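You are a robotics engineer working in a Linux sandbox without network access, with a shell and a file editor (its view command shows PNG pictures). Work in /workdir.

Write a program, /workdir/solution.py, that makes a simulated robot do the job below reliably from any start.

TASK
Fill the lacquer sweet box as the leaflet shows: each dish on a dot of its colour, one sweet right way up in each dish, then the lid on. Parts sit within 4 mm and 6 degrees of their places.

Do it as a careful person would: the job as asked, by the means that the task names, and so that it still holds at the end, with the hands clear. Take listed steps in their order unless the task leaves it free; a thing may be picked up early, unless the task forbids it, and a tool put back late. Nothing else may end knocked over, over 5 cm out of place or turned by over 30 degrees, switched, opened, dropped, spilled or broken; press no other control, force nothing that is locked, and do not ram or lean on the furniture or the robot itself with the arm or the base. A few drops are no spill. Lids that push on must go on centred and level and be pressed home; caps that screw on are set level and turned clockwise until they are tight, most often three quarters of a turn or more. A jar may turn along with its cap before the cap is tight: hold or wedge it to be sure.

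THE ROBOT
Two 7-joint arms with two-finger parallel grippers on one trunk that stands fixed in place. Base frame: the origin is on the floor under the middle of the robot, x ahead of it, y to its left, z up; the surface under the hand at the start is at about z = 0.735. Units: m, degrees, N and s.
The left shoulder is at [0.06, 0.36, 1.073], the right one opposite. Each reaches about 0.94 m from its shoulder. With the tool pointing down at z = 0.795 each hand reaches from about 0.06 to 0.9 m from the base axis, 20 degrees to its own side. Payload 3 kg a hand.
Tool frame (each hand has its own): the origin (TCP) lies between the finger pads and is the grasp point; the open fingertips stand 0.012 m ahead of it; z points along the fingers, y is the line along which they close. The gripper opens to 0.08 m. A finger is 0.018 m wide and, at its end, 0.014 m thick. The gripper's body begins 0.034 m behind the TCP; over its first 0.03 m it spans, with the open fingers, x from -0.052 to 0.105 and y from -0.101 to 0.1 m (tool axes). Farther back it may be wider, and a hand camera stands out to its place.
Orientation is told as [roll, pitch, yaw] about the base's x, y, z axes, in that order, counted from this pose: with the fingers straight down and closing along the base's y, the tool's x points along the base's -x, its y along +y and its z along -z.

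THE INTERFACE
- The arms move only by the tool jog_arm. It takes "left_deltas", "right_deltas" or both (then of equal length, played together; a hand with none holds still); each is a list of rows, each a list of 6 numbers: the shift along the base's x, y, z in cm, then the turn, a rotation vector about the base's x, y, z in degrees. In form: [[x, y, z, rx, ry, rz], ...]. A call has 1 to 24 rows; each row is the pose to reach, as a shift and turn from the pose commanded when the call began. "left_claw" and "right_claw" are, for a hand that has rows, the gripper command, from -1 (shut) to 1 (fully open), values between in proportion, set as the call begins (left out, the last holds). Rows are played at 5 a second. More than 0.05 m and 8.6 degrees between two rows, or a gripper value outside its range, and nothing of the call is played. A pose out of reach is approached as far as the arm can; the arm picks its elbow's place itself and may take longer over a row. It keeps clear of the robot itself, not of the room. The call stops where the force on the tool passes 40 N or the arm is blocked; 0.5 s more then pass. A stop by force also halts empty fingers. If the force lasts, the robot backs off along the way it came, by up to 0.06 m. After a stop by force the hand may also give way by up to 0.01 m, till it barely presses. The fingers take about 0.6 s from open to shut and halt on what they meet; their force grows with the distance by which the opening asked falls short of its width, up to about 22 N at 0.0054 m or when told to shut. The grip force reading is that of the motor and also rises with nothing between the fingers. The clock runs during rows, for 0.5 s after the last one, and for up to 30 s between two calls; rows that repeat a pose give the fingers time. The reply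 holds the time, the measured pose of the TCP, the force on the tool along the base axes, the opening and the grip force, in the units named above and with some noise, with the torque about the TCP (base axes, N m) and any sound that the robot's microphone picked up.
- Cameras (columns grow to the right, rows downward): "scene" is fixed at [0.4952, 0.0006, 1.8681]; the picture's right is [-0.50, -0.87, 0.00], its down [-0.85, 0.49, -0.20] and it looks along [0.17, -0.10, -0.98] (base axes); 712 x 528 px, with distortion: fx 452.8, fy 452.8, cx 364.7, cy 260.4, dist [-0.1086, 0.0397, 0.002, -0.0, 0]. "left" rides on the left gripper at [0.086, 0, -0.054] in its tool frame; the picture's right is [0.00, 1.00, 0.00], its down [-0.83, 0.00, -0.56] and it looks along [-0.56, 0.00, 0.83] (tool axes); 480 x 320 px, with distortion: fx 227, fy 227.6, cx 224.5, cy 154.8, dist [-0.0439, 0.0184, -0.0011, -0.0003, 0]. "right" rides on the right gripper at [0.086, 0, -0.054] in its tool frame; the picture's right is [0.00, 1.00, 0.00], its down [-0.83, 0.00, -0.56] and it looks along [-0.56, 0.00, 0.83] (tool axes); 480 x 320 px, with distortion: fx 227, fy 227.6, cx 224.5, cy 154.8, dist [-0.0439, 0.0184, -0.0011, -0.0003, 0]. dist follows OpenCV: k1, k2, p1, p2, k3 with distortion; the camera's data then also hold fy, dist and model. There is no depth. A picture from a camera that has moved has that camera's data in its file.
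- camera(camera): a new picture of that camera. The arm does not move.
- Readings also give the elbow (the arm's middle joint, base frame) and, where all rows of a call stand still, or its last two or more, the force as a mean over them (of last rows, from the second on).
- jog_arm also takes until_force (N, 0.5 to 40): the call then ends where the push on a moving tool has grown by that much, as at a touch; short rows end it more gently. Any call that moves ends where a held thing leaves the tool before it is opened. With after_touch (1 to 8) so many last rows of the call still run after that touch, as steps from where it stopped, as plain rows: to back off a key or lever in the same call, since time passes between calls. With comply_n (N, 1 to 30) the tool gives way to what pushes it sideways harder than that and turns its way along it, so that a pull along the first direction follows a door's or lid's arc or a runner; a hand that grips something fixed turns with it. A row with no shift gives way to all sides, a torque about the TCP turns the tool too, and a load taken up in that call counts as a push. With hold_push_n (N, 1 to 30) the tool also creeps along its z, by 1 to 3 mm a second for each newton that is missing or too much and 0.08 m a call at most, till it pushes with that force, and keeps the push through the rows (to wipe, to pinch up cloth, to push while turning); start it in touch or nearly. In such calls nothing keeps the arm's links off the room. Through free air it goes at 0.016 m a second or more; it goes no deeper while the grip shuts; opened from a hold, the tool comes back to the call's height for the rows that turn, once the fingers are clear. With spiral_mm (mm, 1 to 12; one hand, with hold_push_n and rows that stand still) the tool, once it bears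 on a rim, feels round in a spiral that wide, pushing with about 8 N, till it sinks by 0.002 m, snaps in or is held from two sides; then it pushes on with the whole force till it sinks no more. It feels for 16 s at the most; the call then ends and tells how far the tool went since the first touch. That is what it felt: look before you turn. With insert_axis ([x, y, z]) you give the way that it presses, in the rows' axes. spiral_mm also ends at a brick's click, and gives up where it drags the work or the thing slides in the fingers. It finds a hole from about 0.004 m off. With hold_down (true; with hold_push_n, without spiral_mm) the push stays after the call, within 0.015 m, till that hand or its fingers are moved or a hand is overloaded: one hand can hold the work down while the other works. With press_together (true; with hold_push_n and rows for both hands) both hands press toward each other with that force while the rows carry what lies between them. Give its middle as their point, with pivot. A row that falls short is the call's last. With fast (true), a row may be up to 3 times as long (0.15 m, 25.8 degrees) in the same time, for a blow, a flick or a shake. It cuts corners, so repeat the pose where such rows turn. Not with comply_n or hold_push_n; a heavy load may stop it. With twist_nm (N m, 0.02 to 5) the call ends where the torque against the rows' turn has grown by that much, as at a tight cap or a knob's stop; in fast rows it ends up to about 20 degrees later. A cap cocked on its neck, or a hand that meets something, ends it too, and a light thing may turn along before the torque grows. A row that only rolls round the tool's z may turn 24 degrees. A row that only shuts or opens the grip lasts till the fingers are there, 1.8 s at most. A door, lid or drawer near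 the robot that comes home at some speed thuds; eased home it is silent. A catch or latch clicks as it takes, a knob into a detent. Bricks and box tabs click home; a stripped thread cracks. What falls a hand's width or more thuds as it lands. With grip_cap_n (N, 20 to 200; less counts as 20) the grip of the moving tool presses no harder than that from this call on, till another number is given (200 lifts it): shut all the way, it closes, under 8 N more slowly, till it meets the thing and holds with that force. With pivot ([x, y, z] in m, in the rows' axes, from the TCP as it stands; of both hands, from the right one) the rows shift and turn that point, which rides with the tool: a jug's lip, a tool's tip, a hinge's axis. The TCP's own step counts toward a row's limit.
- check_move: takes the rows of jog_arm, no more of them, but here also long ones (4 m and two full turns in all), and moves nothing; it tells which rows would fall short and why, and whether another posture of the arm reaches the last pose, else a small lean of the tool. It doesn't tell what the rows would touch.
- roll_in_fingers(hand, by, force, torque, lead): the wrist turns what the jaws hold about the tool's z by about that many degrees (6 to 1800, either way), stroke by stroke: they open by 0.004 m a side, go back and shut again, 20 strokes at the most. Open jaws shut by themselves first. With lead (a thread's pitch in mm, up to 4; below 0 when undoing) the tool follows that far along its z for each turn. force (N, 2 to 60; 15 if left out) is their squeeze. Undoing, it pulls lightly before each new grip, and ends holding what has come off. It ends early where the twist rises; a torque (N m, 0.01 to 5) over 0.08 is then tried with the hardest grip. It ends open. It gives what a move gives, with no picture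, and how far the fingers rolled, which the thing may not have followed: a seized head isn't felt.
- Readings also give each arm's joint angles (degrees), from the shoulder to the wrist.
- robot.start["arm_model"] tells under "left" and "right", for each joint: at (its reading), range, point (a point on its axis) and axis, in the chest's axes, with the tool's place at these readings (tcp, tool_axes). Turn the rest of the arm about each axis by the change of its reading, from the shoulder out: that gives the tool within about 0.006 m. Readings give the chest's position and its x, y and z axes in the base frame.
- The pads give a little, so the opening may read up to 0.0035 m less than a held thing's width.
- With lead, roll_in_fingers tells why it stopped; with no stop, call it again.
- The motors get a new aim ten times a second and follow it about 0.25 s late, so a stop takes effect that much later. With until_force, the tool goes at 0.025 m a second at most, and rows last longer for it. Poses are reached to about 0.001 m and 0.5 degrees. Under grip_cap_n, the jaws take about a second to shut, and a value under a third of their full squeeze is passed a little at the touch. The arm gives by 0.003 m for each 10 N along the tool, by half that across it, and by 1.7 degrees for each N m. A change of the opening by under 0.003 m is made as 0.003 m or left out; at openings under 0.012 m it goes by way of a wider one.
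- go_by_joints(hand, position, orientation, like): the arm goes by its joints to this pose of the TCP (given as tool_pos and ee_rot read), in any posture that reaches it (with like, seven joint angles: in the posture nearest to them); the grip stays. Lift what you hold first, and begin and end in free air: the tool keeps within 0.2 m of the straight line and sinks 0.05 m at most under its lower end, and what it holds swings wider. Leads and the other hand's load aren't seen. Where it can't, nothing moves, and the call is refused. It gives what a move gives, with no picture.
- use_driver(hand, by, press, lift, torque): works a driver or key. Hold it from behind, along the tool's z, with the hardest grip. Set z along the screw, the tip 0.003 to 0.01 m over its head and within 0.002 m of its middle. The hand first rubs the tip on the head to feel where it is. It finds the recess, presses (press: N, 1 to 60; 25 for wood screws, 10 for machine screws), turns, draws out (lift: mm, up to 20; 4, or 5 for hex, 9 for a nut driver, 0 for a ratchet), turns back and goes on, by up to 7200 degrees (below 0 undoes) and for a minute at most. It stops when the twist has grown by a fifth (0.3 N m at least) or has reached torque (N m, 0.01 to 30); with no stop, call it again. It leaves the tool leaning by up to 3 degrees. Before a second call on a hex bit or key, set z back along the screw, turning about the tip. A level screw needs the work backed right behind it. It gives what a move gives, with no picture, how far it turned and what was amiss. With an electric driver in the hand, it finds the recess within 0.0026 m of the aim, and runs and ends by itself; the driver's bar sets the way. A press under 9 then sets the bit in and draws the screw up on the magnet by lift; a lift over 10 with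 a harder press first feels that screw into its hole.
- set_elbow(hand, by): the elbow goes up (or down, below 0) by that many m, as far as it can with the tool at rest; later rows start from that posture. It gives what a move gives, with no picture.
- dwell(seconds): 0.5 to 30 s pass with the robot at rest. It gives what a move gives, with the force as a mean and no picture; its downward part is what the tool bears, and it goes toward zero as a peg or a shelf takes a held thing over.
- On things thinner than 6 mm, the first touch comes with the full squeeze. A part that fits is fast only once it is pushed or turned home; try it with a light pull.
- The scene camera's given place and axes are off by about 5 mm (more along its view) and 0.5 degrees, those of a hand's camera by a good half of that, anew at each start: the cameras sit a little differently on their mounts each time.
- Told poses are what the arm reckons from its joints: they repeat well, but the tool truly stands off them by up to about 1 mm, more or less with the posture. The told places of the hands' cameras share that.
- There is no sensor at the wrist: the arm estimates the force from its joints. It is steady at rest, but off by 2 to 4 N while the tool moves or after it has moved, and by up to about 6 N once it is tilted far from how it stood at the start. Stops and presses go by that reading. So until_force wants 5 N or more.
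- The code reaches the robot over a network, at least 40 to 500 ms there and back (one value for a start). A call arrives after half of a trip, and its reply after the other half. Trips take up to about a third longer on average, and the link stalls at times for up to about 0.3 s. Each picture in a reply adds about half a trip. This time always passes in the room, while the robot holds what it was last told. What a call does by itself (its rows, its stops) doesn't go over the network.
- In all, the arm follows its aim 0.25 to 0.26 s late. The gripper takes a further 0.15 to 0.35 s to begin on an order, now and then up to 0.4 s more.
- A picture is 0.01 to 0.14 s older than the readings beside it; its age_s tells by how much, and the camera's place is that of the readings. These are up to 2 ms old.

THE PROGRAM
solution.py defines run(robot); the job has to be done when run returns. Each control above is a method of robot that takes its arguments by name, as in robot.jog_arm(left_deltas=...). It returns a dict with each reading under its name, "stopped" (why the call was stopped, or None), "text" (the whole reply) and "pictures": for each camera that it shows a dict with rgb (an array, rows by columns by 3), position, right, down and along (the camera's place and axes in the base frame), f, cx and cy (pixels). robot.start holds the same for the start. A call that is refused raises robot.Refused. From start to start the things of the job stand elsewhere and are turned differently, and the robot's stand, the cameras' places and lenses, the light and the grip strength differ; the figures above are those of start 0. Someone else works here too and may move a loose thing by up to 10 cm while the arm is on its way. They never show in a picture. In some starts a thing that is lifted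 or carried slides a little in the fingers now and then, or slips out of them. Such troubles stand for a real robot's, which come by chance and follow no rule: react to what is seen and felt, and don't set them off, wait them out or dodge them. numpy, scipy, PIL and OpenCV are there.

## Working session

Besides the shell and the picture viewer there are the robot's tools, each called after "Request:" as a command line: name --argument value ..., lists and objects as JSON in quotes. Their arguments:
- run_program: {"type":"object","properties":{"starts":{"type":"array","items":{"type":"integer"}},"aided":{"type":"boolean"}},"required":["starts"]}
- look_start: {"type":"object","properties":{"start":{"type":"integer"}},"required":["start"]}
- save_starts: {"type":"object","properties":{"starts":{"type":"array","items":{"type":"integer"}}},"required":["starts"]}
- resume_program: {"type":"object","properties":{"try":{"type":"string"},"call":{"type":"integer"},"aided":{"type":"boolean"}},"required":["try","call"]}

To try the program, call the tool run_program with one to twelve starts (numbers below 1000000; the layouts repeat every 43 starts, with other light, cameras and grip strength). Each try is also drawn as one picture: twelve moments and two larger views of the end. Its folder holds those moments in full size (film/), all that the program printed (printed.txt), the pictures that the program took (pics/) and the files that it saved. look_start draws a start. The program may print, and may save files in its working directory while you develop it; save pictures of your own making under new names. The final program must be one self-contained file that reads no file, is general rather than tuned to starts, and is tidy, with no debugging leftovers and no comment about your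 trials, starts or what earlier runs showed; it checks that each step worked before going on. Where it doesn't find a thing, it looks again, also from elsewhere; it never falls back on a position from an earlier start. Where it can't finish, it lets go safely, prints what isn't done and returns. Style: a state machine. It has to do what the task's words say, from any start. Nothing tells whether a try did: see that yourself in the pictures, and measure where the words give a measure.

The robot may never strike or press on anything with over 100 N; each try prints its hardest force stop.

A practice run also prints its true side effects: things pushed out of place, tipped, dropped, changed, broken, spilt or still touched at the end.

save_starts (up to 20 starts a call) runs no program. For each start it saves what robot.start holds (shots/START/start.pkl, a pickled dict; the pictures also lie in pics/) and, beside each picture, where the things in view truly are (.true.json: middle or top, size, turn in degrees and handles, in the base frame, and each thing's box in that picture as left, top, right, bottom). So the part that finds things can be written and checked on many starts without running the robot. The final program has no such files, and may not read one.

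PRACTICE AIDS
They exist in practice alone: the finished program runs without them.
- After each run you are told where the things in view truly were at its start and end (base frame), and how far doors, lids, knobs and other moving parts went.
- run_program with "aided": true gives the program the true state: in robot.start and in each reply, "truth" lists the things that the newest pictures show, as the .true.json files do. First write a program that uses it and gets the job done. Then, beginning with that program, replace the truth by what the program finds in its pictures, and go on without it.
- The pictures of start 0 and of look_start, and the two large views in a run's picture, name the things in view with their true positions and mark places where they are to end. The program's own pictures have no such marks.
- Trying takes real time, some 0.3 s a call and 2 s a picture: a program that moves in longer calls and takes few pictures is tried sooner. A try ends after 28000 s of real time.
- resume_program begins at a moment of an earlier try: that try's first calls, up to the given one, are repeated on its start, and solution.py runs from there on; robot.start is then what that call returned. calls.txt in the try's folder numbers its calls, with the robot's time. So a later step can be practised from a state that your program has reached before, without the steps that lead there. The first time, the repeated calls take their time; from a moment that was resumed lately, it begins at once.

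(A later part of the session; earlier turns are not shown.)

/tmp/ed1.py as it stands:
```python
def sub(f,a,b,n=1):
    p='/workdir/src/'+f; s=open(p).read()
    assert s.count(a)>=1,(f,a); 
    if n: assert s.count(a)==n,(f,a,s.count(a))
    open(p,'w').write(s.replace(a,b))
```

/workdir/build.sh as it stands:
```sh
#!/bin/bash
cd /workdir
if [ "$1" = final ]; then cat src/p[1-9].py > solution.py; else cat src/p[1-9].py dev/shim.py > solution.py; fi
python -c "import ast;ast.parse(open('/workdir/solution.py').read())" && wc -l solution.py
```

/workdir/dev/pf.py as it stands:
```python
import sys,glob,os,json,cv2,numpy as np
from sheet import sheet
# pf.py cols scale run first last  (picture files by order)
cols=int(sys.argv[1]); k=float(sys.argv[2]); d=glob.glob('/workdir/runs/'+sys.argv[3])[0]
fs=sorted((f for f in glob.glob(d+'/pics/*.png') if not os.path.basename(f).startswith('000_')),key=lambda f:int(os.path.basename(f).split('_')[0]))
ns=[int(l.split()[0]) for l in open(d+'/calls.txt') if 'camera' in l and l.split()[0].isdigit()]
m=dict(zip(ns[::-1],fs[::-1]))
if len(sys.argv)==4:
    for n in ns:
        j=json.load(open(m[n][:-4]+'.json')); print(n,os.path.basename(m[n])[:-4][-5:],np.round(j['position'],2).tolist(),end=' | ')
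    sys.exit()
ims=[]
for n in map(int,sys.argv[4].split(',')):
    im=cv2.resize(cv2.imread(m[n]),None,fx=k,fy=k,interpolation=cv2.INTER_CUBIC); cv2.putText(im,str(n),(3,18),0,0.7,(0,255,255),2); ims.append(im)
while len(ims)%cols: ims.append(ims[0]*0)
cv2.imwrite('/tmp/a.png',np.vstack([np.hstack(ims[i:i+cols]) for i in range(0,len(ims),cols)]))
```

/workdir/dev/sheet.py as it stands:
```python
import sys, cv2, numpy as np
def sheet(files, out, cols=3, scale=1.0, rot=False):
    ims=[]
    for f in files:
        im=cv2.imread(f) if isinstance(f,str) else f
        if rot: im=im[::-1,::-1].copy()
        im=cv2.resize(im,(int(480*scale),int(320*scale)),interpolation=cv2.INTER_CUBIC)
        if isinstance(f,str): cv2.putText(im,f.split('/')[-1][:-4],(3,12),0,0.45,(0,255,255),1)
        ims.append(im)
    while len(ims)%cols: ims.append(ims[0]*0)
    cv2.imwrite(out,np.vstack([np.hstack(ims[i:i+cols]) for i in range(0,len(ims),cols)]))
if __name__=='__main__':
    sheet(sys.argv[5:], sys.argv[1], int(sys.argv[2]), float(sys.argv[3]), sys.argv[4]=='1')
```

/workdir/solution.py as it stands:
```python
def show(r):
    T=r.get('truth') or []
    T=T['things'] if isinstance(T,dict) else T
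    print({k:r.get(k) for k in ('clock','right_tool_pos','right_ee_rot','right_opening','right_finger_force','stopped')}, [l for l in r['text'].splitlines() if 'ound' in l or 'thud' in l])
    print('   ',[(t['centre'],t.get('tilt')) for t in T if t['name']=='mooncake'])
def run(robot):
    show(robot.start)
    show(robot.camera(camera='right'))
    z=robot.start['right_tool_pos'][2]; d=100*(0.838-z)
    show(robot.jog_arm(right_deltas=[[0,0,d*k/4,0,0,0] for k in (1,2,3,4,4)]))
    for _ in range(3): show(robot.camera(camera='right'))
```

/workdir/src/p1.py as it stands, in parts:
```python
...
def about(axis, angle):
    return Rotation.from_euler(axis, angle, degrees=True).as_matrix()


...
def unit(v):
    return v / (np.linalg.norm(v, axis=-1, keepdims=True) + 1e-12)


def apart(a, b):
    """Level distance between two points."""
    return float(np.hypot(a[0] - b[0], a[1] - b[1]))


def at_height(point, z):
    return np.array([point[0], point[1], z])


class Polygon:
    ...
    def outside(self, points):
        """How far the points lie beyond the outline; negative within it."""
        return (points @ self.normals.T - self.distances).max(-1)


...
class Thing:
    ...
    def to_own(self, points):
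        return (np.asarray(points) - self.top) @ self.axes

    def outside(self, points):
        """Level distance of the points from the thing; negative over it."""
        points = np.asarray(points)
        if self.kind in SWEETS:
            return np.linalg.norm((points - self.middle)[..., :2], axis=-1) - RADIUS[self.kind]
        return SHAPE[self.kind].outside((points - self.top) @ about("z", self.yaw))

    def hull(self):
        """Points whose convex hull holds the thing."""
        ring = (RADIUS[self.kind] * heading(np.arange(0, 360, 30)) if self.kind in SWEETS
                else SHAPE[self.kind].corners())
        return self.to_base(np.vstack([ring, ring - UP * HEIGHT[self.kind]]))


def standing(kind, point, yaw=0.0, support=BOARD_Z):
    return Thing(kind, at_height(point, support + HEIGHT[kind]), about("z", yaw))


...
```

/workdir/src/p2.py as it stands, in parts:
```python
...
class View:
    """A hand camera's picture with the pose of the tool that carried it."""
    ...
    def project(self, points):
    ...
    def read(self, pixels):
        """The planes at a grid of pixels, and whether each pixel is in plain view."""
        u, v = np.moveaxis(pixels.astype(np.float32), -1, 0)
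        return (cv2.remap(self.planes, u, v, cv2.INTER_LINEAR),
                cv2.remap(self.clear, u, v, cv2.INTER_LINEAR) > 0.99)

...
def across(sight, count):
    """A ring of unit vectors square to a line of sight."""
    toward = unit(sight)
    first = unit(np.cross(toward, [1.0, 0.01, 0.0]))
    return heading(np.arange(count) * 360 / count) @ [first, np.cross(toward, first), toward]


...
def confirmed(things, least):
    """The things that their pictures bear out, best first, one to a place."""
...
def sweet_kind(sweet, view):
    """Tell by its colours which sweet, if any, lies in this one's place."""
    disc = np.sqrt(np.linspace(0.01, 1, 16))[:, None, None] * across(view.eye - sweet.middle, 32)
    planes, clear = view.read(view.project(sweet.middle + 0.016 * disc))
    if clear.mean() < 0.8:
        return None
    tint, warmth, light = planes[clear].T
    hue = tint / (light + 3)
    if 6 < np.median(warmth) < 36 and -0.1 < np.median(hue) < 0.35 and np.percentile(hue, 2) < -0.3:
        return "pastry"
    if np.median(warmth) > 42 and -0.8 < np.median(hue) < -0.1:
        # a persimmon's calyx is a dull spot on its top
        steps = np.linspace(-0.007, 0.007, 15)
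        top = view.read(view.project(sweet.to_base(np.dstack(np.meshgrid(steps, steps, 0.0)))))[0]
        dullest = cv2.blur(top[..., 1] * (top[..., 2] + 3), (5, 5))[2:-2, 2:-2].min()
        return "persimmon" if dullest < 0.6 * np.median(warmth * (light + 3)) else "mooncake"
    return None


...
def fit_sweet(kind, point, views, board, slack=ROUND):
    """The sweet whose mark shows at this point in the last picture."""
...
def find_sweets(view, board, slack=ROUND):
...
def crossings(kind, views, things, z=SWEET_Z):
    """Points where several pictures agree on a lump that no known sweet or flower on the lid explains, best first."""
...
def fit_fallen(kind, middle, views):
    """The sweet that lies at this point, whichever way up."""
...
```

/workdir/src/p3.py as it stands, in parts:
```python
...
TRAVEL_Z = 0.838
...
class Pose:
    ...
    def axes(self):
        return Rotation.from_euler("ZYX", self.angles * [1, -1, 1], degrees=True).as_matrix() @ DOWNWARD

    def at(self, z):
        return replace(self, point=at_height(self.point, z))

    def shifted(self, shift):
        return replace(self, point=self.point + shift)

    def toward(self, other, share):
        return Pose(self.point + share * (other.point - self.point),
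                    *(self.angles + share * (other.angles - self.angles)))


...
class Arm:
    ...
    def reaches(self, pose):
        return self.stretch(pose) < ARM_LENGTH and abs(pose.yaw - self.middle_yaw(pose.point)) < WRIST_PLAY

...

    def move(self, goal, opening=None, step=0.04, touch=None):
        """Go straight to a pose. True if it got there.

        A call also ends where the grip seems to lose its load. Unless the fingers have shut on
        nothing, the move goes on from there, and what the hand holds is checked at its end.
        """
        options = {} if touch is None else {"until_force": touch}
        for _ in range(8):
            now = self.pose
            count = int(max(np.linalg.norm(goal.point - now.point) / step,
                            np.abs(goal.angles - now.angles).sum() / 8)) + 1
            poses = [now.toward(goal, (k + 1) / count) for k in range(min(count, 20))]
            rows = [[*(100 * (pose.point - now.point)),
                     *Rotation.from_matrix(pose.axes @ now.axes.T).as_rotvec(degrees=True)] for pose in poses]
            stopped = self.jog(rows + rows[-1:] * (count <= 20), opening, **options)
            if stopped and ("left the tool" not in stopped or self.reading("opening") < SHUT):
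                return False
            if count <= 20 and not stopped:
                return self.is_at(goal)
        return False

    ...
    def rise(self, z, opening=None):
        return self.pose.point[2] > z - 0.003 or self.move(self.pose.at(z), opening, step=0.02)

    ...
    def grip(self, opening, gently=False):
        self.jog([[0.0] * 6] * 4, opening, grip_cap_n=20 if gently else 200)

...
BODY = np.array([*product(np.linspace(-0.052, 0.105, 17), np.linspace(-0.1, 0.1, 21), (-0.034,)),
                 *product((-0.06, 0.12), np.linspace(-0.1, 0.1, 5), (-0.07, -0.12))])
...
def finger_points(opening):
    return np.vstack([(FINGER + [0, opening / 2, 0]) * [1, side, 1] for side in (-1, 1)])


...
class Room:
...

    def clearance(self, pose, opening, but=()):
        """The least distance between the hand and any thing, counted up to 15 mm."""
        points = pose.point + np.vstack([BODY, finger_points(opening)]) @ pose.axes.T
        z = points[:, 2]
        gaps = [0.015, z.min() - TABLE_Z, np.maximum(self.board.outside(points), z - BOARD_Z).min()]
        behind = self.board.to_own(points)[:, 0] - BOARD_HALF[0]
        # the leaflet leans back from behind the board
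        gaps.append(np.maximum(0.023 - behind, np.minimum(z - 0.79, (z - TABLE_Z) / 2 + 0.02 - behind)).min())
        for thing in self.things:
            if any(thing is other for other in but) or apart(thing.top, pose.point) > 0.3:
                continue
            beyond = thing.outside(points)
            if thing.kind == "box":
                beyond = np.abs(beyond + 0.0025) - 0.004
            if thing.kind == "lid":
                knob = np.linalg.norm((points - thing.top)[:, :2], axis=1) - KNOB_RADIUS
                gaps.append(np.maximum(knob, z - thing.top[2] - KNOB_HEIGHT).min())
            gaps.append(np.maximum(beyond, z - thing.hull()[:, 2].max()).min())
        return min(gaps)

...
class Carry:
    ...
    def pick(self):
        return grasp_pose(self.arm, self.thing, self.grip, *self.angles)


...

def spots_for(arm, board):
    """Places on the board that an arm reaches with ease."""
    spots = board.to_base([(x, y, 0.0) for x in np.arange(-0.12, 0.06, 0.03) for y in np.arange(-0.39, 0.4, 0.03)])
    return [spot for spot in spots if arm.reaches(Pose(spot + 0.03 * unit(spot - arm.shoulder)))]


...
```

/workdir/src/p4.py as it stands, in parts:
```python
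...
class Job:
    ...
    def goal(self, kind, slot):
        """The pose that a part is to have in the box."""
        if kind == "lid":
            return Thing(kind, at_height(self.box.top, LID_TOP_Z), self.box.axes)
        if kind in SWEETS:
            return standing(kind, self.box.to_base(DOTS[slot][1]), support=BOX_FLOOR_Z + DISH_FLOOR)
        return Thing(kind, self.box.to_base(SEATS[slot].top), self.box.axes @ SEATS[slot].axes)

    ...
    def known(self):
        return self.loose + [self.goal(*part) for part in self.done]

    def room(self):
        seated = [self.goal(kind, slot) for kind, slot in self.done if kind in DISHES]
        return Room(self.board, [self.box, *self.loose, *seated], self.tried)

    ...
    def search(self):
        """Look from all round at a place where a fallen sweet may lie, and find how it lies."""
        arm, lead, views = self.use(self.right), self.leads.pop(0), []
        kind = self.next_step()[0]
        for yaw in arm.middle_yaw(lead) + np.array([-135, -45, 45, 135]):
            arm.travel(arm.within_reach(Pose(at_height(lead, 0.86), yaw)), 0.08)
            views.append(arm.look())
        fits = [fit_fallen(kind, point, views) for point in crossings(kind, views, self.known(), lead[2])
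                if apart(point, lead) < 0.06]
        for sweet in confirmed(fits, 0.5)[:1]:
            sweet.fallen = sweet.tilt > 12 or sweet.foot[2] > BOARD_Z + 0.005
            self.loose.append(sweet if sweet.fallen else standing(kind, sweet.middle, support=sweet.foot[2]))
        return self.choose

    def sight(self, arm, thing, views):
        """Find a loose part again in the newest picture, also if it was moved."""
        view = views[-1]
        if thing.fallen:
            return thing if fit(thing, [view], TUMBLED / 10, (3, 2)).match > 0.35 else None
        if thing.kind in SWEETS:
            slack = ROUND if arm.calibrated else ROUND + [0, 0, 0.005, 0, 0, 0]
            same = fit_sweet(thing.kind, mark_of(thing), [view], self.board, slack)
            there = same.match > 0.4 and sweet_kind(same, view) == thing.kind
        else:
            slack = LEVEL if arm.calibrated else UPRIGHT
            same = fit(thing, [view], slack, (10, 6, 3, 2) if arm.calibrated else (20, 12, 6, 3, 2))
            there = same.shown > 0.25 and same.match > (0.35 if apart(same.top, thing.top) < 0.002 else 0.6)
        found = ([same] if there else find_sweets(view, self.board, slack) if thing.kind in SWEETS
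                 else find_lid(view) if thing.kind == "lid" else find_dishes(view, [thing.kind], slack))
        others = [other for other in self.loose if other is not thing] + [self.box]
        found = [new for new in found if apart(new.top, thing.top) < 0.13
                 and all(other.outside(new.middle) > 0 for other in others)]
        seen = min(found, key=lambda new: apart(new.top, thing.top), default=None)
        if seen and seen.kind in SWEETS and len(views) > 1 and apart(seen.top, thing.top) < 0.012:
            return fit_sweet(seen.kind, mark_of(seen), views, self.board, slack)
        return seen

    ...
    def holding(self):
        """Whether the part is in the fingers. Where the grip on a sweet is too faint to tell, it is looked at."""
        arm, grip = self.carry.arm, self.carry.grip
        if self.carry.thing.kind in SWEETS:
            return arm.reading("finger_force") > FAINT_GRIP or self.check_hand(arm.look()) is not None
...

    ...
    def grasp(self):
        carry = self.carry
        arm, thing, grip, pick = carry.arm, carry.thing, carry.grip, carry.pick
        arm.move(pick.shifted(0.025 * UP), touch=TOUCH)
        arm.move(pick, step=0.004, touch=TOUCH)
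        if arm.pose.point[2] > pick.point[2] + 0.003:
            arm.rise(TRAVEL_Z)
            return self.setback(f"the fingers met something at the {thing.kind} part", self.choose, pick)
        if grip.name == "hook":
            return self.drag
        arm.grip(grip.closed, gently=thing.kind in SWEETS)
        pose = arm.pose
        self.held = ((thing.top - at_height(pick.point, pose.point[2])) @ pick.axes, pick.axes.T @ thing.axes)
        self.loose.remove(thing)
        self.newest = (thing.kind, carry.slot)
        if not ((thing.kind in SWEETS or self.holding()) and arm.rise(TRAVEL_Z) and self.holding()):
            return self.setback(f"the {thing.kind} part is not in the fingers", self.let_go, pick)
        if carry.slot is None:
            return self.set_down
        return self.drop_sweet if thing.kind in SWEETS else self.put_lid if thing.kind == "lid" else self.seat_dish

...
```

Request:
resume_program --try "045_start4332" --call 241 --aided true

```text
start 4332: the program ran to its end; ended at 551 s after 5 calls; force stops 0; side effects: sb cake1 on the floor; picture: runs/046_start4332/film.png
truly, at the start (base frame, m): pink fan dish middle [0.806, 0.192, 0.761], turned -90.0 degrees; mooncake middle [0.522, -0.381, 0.759], turned -176.0 degrees; green fan dish middle [0.806, 0.05, 0.761], turned -90.0 degrees; white pastry middle [0.503, -0.2, 0.753], turned 7.0 degrees; pink fan dish middle [0.701, 0.05, 0.761], turned -90.0 degrees; mooncake middle [0.58, -0.687, 0.747], turned -61.0 degrees; green fan dish middle [0.701, 0.192, 0.761], turned -90.0 degrees; white pastry middle [0.503, -0.465, 0.753], turned -155.0 degrees; pink fan dish middle [0.601, 0.237, 0.761], turned 98.0 degrees; mooncake middle [0.529, -0.283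, 0.759], turned 41.0 degrees; green fan dish middle [0.574, 0.078, 0.761], turned 154.0 degrees; white pastry middle [0.591, -0.589, 0.759], turned -75.0 degrees; yellow six-sided dish middle [0.597, -0.08, 0.761], turned -82.0 degrees; dried persimmon middle [0.503, -0.119, 0.751], turned -105.0 degrees; lacquer lid middle [0.742, -0.485, 0.768], turned -90.0 degrees; lacquer sweet box middle [0.748, -0.18, 0.77], turned -90.0 degrees
truly, at the end (base frame, m): pink fan dish middle [0.78, -0.126, 0.767], turned 150.0 degrees; mooncake middle [0.287, -0.395, 0.012], turned -177.0 degrees; green fan dish middle [0.717, -0.238, 0.767], turned -29.0 degrees; white pastry middle [0.502, -0.2, 0.753], turned 8.0 degrees; pink fan dish middle [0.684, -0.183, 0.767], turned -90.0 degrees; mooncake middle [0.53, -0.677, 0.747], turned -62.0 degrees; green fan dish middle [0.814, -0.182, 0.767], turned 91.0 degrees; white pastry middle [0.502, -0.465, 0.753], turned -155.0 degrees; pink fan dish middle [0.781, -0.237, 0.767], turned 30.0 degrees; mooncake middle [0.783, -0.123, 0.769], turned 41.0 degrees; green fan dish middle [0.716, -0.126, 0.767], turned -150.0 degrees; white pastry middle [0.591, -0.589, 0.759], turned -75.0 degrees; yellow six-sided dish middle [0.749, -0.181, 0.767], turned -90.0 degrees; dried persimmon middle [0.503, -0.119, 0.751], turned -105.0 degrees; lacquer lid middle [0.742, -0.485, 0.768], turned -90.0 degrees; eight-dot tile middle [0.417, 0.51, 0.74], turned 0.0 degrees
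{'clock': 546.1, 'right_tool_pos': [0.5221, -0.3807, 0.8388], 'right_ee_rot': [0.2, 0.3, 45.3], 'right_opening': 0.0388, 'right_finger_force': 0.5, 'stopped': 'stopped in row 5 (right hand): the held thing left the tool; the commanded pose is now the measured one'} []
    [([0.436, -0.379, 0.679], 176), ([0.53, -0.677, 0.747], 0), ([0.783, -0.123, 0.769], 0)]
{'clock': None, 'right_tool_pos': None, 'right_ee_rot': None, 'right_opening': None, 'right_finger_force': None, 'stopped': None} []
    [([0.287, -0.395, 0.012], 0), ([0.53, -0.677, 0.747], 0), ([0.783, -0.123, 0.769], 0)]
{'clock': 549.0, 'right_tool_pos': [0.5222, -0.3804, 0.8376], 'right_ee_rot': [0.2, 0.3, 45.3], 'right_opening': 0.0388, 'right_finger_force': 0.1, 'stopped': None} []
    [([0.287, -0.395, 0.012], 0), ([0.53, -0.677, 0.747], 0), ([0.783, -0.123, 0.769], 0)]
{'clock': None, 'right_tool_pos': None, 'right_ee_rot': None, 'right_opening': None, 'right_finger_force': None, 'stopped': None} []
    [([0.287, -0.395, 0.012], 0), ([0.53, -0.677, 0.747], 0), ([0.783, -0.123, 0.769], 0)]
{'clock': None, 'right_tool_pos': None, 'right_ee_rot': None, 'right_opening': None, 'right_finger_force': None, 'stopped': None} []
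    [([0.287, -0.395, 0.012], 0), ([0.53, -0.677, 0.747], 0), ([0.783, -0.123, 0.769], 0)]
{'clock': None, 'right_tool_pos': None, 'right_ee_rot': None, 'right_opening': None, 'right_finger_force': None, 'stopped': None} []
    [([0.287, -0.395, 0.012], 0), ([0.53, -0.677, 0.747], 0), ([0.783, -0.123, 0.769], 0)]
```

```bash
cd /workdir; cp /tmp/final_044.py solution.py; cd dev; python pf.py 4 1 045_start4335 | tr '|' '\n' | awk '{gsub(/[\[\],]/,""); if($1>290 && $1<790) printf "%s(%s,%s,%s) ",$1,$3,$4,$5}'
```

```text
301(0.48,-0.6,0.91) 303(0.49,-0.6,0.86) 309(0.55,-0.15,0.89) 316(0.63,-0.13,1.01) 318(0.63,-0.13,1.01) 320(0.46,-0.68,0.9) 322(0.46,-0.68,0.85) 328(0.6,-0.25,0.89) 335(0.63,-0.13,1.0) 337(0.63,-0.13,1.01) 339(0.37,-0.32,0.9) 341(0.37,-0.32,0.85) 346(0.37,-0.32,0.89) 347(0.37,-0.32,0.89) 355(0.46,0.22,1.05) 357(0.47,-0.01,1.05) 359(0.47,-0.28,1.05) 361(0.47,-0.55,1.05) 363(0.59,-0.49,1.04) 365(0.58,-0.15,1.04) 367(0.58,0.09,1.04) 369(0.55,0.19,1.02) 371(0.63,-0.13,1.0) 374(0.53,-0.36,0.9) 376(0.54,-0.36,0.85) 387(0.58,-0.37,0.91) 389(0.58,-0.38,0.86) 395(0.69,-0.16,0.89) 402(0.63,-0.13,1.01) 405(0.63,-0.13,1.01) 408(0.54,0.2,0.9) 412(0.46,0.22,1.05) 414(0.47,-0.01,1.05) 416(0.47,-0.28,1.05) 418(0.47,-0.55,1.05) 420(0.59,-0.49,1.04) 422(0.59,-0.15,1.04) 424(0.59,0.09,1.04) 426(0.55,0.19,1.02) 428(0.63,-0.13,1.01) 430(0.63,-0.13,1.01) 432(0.7,-0.2,1.01) 434(0.77,-0.14,1.01) 437(0.68,-0.07,1.0) 440(0.74,0.07,0.91) 442(0.7,-0.05,0.92) 444(0.81,-0.09,0.91) 446(0.85,0.03,0.91) 449(0.51,0.3,0.91) 451(0.52,0.18,0.91) 453(0.64,0.19,0.92) 455(0.63,0.31,0.92) 459(0.71,0.1,0.91) 461(0.68,-0.02,0.92) 463(0.79,-0.05,0.91) 465(0.83,0.07,0.91) 468(0.62,-0.2,0.92) 470(0.55,-0.29,0.91) 472(0.65,-0.37,0.92) 474(0.72,-0.27,0.91) 477(0.39,0.25,0.91) 479(0.41,0.13,0.92) 481(0.53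,0.15,0.91) 483(0.51,0.27,0.91) 489(0.43,0.25,1.05) 491(0.44,0.03,1.05) 493(0.44,-0.24,1.05) 495(0.44,-0.51,1.05) 497(0.56,-0.45,1.04) 499(0.56,-0.11,1.04) 501(0.56,0.13,1.04) 503(0.52,0.23,1.02) 506(0.63,-0.13,1.0) 508(0.63,-0.13,1.01) 510(0.7,-0.2,1.01) 512(0.77,-0.14,1.0) 515(0.68,-0.07,1.01) 517(0.65,0.12,0.91) 519(0.63,0.0,0.92) 521(0.75,-0.03,0.92) 523(0.77,0.09,0.91) 527(0.71,0.1,0.91) 529(0.68,-0.02,0.92) 531(0.79,-0.05,0.91) 533(0.83,0.07,0.92) 536(0.72,-0.2,0.92) 538(0.65,-0.29,0.91) 540(0.74,-0.37,0.92) 542(0.82,-0.27,0.91) 545(0.62,-0.2,0.91) 547(0.55,-0.29,0.92) 549(0.65,-0.37,0.91) 551(0.72,-0.27,0.92) 554(0.39,0.25,0.91) 556(0.41,0.13,0.91) 558(0.53,0.15,0.91) 560(0.51,0.27,0.91) 564(0.44,0.18,1.05) 566(0.44,-0.06,1.05) 568(0.44,-0.33,1.05) 570(0.44,-0.59,1.05) 572(0.56,-0.53,1.04) 574(0.56,-0.2,1.04) 576(0.56,0.04,1.04) 578(0.54,0.17,1.02) 581(0.63,-0.13,1.01) 584(0.63,-0.13,1.0) 586(0.7,-0.2,1.01) 588(0.77,-0.14,1.01) 591(0.67,-0.07,1.01) 593(0.72,-0.2,0.91) 595(0.65,-0.29,0.92) 597(0.74,-0.37,0.92) 599(0.82,-0.27,0.91) 603(0.46,-0.02,0.91) 605(0.44,-0.14,0.91) 607(0.55,-0.17,0.91) 609(0.58,-0.05,0.92) 612(0.62,-0.2,0.92) 614(0.55,-0.3,0.91) 616(0.64,-0.37,0.91) 618(0.72,-0.28,0.92) 621(0.53,-0.23,0.92) 623(0.46,-0.33,0.91) 625(0.55,-0.4,0.91) 627(0.63,-0.31,0.91) 630(0.39,0.25,0.91) 632(0.41,0.13,0.92) 634(0.53,0.15,0.91) 636(0.51,0.27,0.91) 640(0.65,-0.16,0.91) 642(0.59,-0.26,0.91) 644(0.69,-0.33,0.91) 646(0.75,-0.23,0.92) 649(0.49,0.19,1.05) 651(0.52,-0.01,1.05) 653(0.52,-0.28,1.05) 655(0.52,-0.55,1.05) 657(0.64,-0.49,1.04) 659(0.64,-0.15,1.04) 661(0.61,0.07,1.04) 663(0.58,0.17,1.02) 666(0.63,-0.13,1.01) 668(0.63,-0.13,1.01) 670(0.7,-0.2,1.0) 672(0.77,-0.14,1.01) 675(0.68,-0.07,1.01) 678(0.65,0.18,0.91) 680(0.63,0.05,0.92) 682(0.75,0.04,0.91) 684(0.77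,0.16,0.91) 688(0.65,0.1,0.91) 690(0.62,-0.02,0.91) 692(0.74,-0.05,0.92) 694(0.77,0.07,0.91) 698(0.73,-0.2,0.92) 700(0.66,-0.3,0.91) 702(0.75,-0.37,0.91) 704(0.83,-0.28,0.91) 707(0.79,-0.24,0.91) 709(0.71,-0.33,0.91) 711(0.79,-0.42,0.91) 713(0.88,-0.33,0.92) 716(0.39,0.25,0.91) 718(0.41,0.13,0.91) 720(0.53,0.15,0.92) 722(0.51,0.27,0.91) 725(0.36,0.2,0.87) 727(0.36,0.2,0.82) 738(0.48,0.26,0.91) 740(0.49,0.13,0.91) 742(0.61,0.14,0.91) 744(0.61,0.26,0.92) 746(0.55,0.11,0.91) 748(0.55,0.11,0.86) 754(0.68,-0.16,0.89) 762(0.63,-0.13,1.0) 764(0.63,-0.13,1.0) 766(0.48,-0.33,0.91) 768(0.46,0.22,1.05) 770(0.47,-0.01,1.05) 772(0.47,-0.28,1.05) 774(0.47,-0.55,1.05) 776(0.59,-0.49,1.04) 778(0.58,-0.15,1.04) 780(0.59,0.09,1.04) 782(0.56,0.2,1.02) 784(0.63,-0.13,1.01) 786(0.44,-0.25,0.91) 788(0.44,-0.25,0.86) 
```

```bash
cd /workdir/dev; python pf.py 4 0.9 045_start4335 355,408,412,477,479,481,483,632,716,718,720,722
```

```text
(no output)
```

View /tmp/a.png

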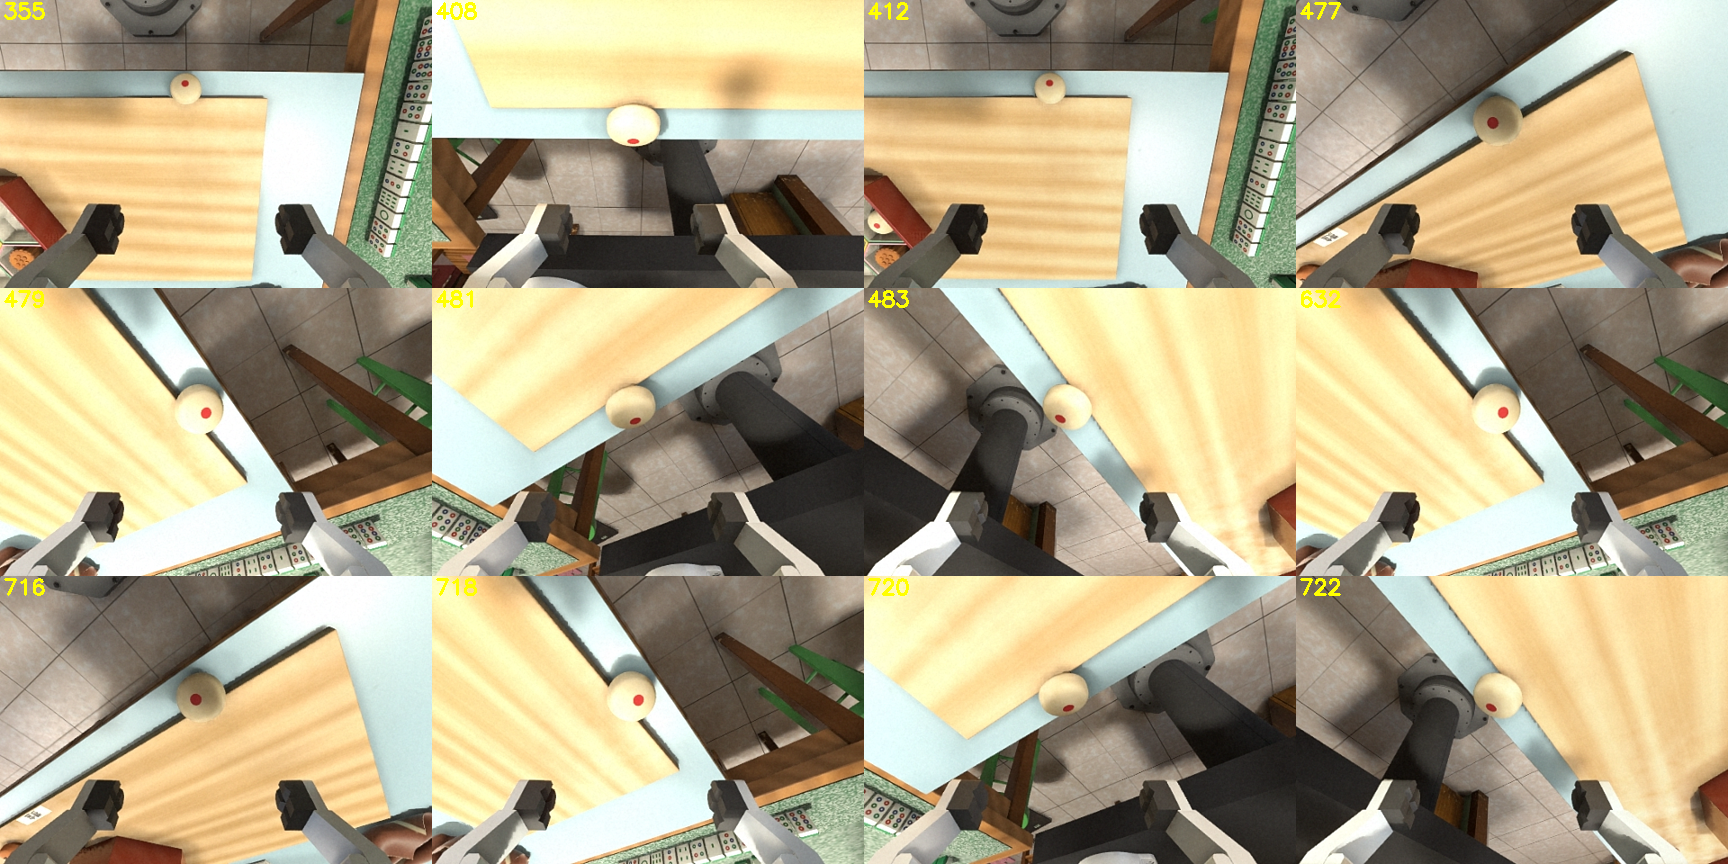

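```bash
cd /workdir/dev; cat > fv.py <<'EOF'
# views from the pictures of a final-build run (nominal mount)
import glob,os,json,cv2,numpy as np
exec(''.join(open(f'/workdir/src/p{k}.py').read() for k in (1,2,3,4)))
np.set_printoptions(suppress=True,precision=3)
MP=np.array([0.086,0,-0.054]); MA=np.array([[0,1,0],unit(np.array([-0.83,0,-0.56])),unit(np.array([-0.56,0,0.83]))]).T
def index(run):
    d=glob.glob('/workdir/runs/'+run)[0]
    fs=sorted((f for f in glob.glob(d+'/pics/*.png') if not os.path.basename(f).startswith('000_')),key=lambda f:int(os.path.basename(f).split('_')[0]))
    ns=[int(l.split()[0]) for l in open(d+'/calls.txt') if 'camera' in l and l.split()[0].isdigit()]
    return dict(zip(ns[::-1],fs[::-1]))
def fview(m,n,opening=0.08):
    j=json.load(open(m[n][:-4]+'.json')); j['rgb']=cv2.imread(m[n])[...,::-1]
    cam=Rotation.from_matrix(np.array([j[k] for k in ('right','down','along')]).T).as_matrix()
    tool=cam@MA.T
    return View(j,np.array(j['position'])-tool@MP,tool,opening,(MP,MA))
EOF
cat > /tmp/t8.py <<'EOF'
import sys; sys.path.insert(0,'/workdir/dev')
from fv import *
m=index('045_start4335')
board=standing('board',[0.64,-0.13,0],0,TABLE_Z)
def d(t): return f'{t.kind} {t.middle} tilt {t.tilt:.0f} m {t.match:.2f} sh {t.shown:.2f}'
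v=fview(m,408,0.062); print([d(t) for t in find_sweets(v,board)])
s=fit_sweet('pastry',np.array([0.452,0.2,0.766]),[v],board); print(d(s),sweet_kind(s,v))
disc = np.sqrt(np.linspace(0.01, 1, 16))[:, None, None] * across(v.eye - s.middle, 32)
p,c=v.read(v.project(s.middle+0.016*disc)); t,w,l=p[c].T; print(np.median(w),np.median(t/(l+3)),np.percentile(t/(l+3),2))
print([d(t) for t in find_sweets(fview(m,412),board)])
for ns in ((440,442,444,446),(449,451,453,455),(459,461,463,465),(468,470,472,474),(477,479,481,483),(517,519,521,523),(536,538,540,542),(603,605,607,609),(621,623,625,627),(640,642,644,646),(707,709,711,713),(630,632,634,636)):
    V=[fview(m,n) for n in ns]; lead=np.mean([v.tcp for v in V],0); 
    out=[]
    for z in (0.754,0.775):
        lead[2]=z; out.append(d(fit_fallen('pastry',lead,V)))
    print(ns[0],[p for p in crossings('pastry',V,[],0.755) if apart(p,lead)<0.06],out)
EOF
python /tmp/t8.py
```

```text
['mooncake [0.411 0.32  0.747] tilt 0 m 0.50 sh 1.00']
pastry [0.454 0.201 0.755] tilt 21 m 0.85 sh 1.00 None
5.5940833 0.10408151 -1.5199311
['pastry [0.459 0.198 0.755] tilt 23 m 0.86 sh 1.00', 'pastry [0.555 0.534 0.747] tilt 0 m 0.65 sh 1.00', 'pastry [0.605 0.526 0.748] tilt 0 m 0.62 sh 1.00']
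440 [array([ 0.801, -0.008,  0.751]), array([0.738, 0.001, 0.803])] ['pastry [ 0.773 -0.017  0.752] tilt 98 m 0.15 sh 1.00', 'pastry [ 0.775 -0.01   0.783] tilt 141 m 0.19 sh 1.00']
449 [] ['pastry [0.578 0.243 0.758] tilt 145 m 0.19 sh 1.00', 'pastry [0.576 0.243 0.768] tilt 133 m 0.11 sh 1.00']
459 [array([0.769, 0.032, 0.793])] ['pastry [0.751 0.016 0.748] tilt 97 m 0.22 sh 1.00', 'pastry [0.751 0.024 0.77 ] tilt 141 m 0.17 sh 1.00']
468 [array([ 0.638, -0.283,  0.751])] ['pastry [ 0.635 -0.277  0.751] tilt 84 m 0.21 sh 1.00', 'pastry [ 0.636 -0.288  0.767] tilt 84 m 0.18 sh 1.00']
477 [array([0.476, 0.151, 0.769])] ['pastry [0.458 0.199 0.759] tilt 29 m 0.56 sh 1.00', 'pastry [0.458 0.199 0.759] tilt 29 m 0.55 sh 1.00']
517 [array([0.699, 0.044, 0.755]), array([0.723, 0.09 , 0.799]), array([0.751, 0.048, 0.763])] ['pastry [0.705 0.046 0.752] tilt 94 m 0.30 sh 1.00', 'pastry [0.702 0.051 0.77 ] tilt 139 m 0.19 sh 1.00']
536 [array([ 0.749, -0.308,  0.753])] ['pastry [ 0.727 -0.284  0.749] tilt 131 m 0.28 sh 1.00', 'pastry [ 0.731 -0.288  0.771] tilt 99 m 0.31 sh 1.00']
603 [array([ 0.508, -0.094,  0.757]), array([ 0.561, -0.111,  0.779])] ['pastry [ 0.511 -0.093  0.751] tilt 88 m 0.18 sh 1.00', 'pastry [ 0.509 -0.093  0.771] tilt 163 m 0.15 sh 1.00']
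621 [array([ 0.487, -0.312,  0.753]), array([ 0.54 , -0.362,  0.753]), array([ 0.572, -0.301,  0.805])] ['pastry [ 0.544 -0.313  0.752] tilt 124 m 0.17 sh 1.00', 'pastry [ 0.543 -0.32   0.777] tilt 122 m 0.15 sh 1.00']
640 [array([ 0.671, -0.285,  0.751]), array([ 0.636, -0.217,  0.819])] ['pastry [ 0.671 -0.239  0.766] tilt 51 m 0.23 sh 1.00', 'pastry [ 0.671 -0.238  0.769] tilt 52 m 0.24 sh 1.00']
707 [array([ 0.768, -0.315,  0.805])] ['pastry [ 0.791 -0.335  0.746] tilt 155 m 0.24 sh 1.00', 'pastry [ 0.789 -0.327  0.772] tilt 131 m 0.22 sh 1.00']
630 [array([0.474, 0.152, 0.751]), array([0.484, 0.246, 0.747])] ['pastry [0.458 0.199 0.759] tilt 32 m 0.50 sh 1.00', 'pastry [0.458 0.199 0.759] tilt 32 m 0.53 sh 1.00']
```

```bash
cd /workdir; cat > /tmp/e.py <<'EOF'
exec(open('/tmp/ed1.py').read())
sub('p2.py','''    if 6 < np.median(warmth) < 36 and -0.1 < np.median(hue) < 0.35 and np.percentile(hue, 2) < -0.3:
        return "pastry"
''','''    cream = 6 < np.median(warmth) < 36 or np.median(light) > 70     # strong light bleaches it
    if cream and -0.1 < np.median(hue) < 0.35 and np.percentile(hue, 2) < -0.3:
        return "pastry"
''')
sub('p4.py','''        found = [new for new in found if apart(new.top, thing.top) < 0.13
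                 and all(other.outside(new.middle) > 0 for other in others)]
''','''        found = [new for new in found if apart(new.top, thing.top) < 0.13
                 and (new.kind == "pastry") == (thing.kind == "pastry")
                 and all(other.outside(new.middle) > 0 for other in others)]
''')
sub('p4.py','''        fits = [fit_fallen(kind, point, views) for point in crossings(kind, views, self.known(), lead[2])
                if apart(point, lead) < 0.06]
        for sweet in confirmed(fits, 0.5)[:1]:
''','''        points = [point for point in crossings(kind, views, self.known(), lead[2]) if apart(point, lead) < 0.06]
        fits = [fit_fallen(kind, point, views) for point in points + [lead]]
        fits = [sweet for sweet in fits
                if all(apart(sweet.middle, other.middle) > 0.014 for other in self.known() if other.kind in SWEETS)]
        for sweet in confirmed(fits, 0.5)[:1]:
''')
sub('p3.py','''    def move(self, goal, opening=None, step=0.04, touch=None):
        """Go straight to a pose. True if it got there.
''','''    def move(self, goal, opening=None, step=0.04, touch=None, via=()):
        """Go straight to a pose, or first through some near ones. True if it got there.
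''')
sub('p3.py','''            now = self.pose
            count = int(max(np.linalg.norm(goal.point - now.point) / step,
                            np.abs(goal.angles - now.angles).sum() / 8)) + 1
            poses = [now.toward(goal, (k + 1) / count) for k in range(min(count, 20))]
''','''            now = self.pose
            start = via[-1] if via else now
            count = int(max(np.linalg.norm(goal.point - start.point) / step,
                            np.abs(goal.angles - start.angles).sum() / 8)) + 1
            poses, via = [*via, *(start.toward(goal, (k + 1) / count) for k in range(min(count, 20)))], ()
''')
sub('p3.py','''    def clearance(self, pose, opening, but=()):
        """The least distance between the hand and any thing, counted up to 15 mm."""
        points = pose.point + np.vstack([BODY, finger_points(opening)]) @ pose.axes.T
''','''    def clearance(self, pose, opening, but=(), load=()):
        """The least distance between the hand, with the points of its load, and any thing, counted up to 15 mm."""
        points = pose.point + np.vstack([BODY, finger_points(opening), *load]) @ pose.axes.T
''')
sub('p3.py','''def spots_for(arm, board):''','''def plan_lift(arm, room, thing, opening):
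    """Two poses on the way up. A sweet near the table's edge is drawn in over the board, where a fall does no harm."""
    now, board = arm.pose, room.board
    low = now.shifted(0.018 * UP)
    place, inner = board.to_own(thing.middle)[:2], BOARD_HALF - 0.07
    inward = board.axes[:, :2] @ (np.clip(place, -inner, inner) - place)
    load = (thing.hull() - now.point) @ now.axes
    for share, turn in product((1.0, 0.6), (0, 30, -30)) if thing.kind in SWEETS else ():
        high = now.shifted(share * about("z", turn) @ inward).at(TRAVEL_Z)
        if arm.reaches(high) and all(room.clearance(low.toward(high, part), opening, [thing], load) > 0.003
                                     for part in np.linspace(0.1, 1, 12)):
            return low, high
    return low, now.at(max(TRAVEL_Z, low.point[2]))


def spots_for(arm, board):''')
sub('p4.py','''        arm.grip(grip.closed, gently=thing.kind in SWEETS)
        pose = arm.pose
        self.held = ((thing.top - at_height(pick.point, pose.point[2])) @ pick.axes, pick.axes.T @ thing.axes)
''','''        low, high = plan_lift(arm, self.room(), thing, grip.closed)
        arm.grip(grip.closed, gently=thing.kind in SWEETS)
        self.held = ((thing.top - at_height(pick.point, arm.pose.point[2])) @ pick.axes, pick.axes.T @ thing.axes)
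''')
sub('p4.py','''        if not ((thing.kind in SWEETS or self.holding()) and arm.rise(TRAVEL_Z) and self.holding()):
''','''        if not ((thing.kind in SWEETS or self.holding()) and arm.move(high, step=0.02, via=[low]) and self.holding()):
''')
EOF
python /tmp/e.py; ./build.sh final; awk 'length>120{print FILENAME": "FNR": "length}' solution.py; sed -i 's/print(np.median(w),/print(np.median(l),np.median(w),/' /tmp/t8.py; python /tmp/t8.py | head -3
```

```text
1708 solution.py
['pastry [0.454 0.201 0.755] tilt 22 m 0.88 sh 1.00', 'mooncake [0.411 0.32  0.747] tilt 0 m 0.50 sh 1.00']
pastry [0.454 0.201 0.755] tilt 21 m 0.85 sh 1.00 pastry
74.03184 5.5940833 0.10408151 -1.5199311
```

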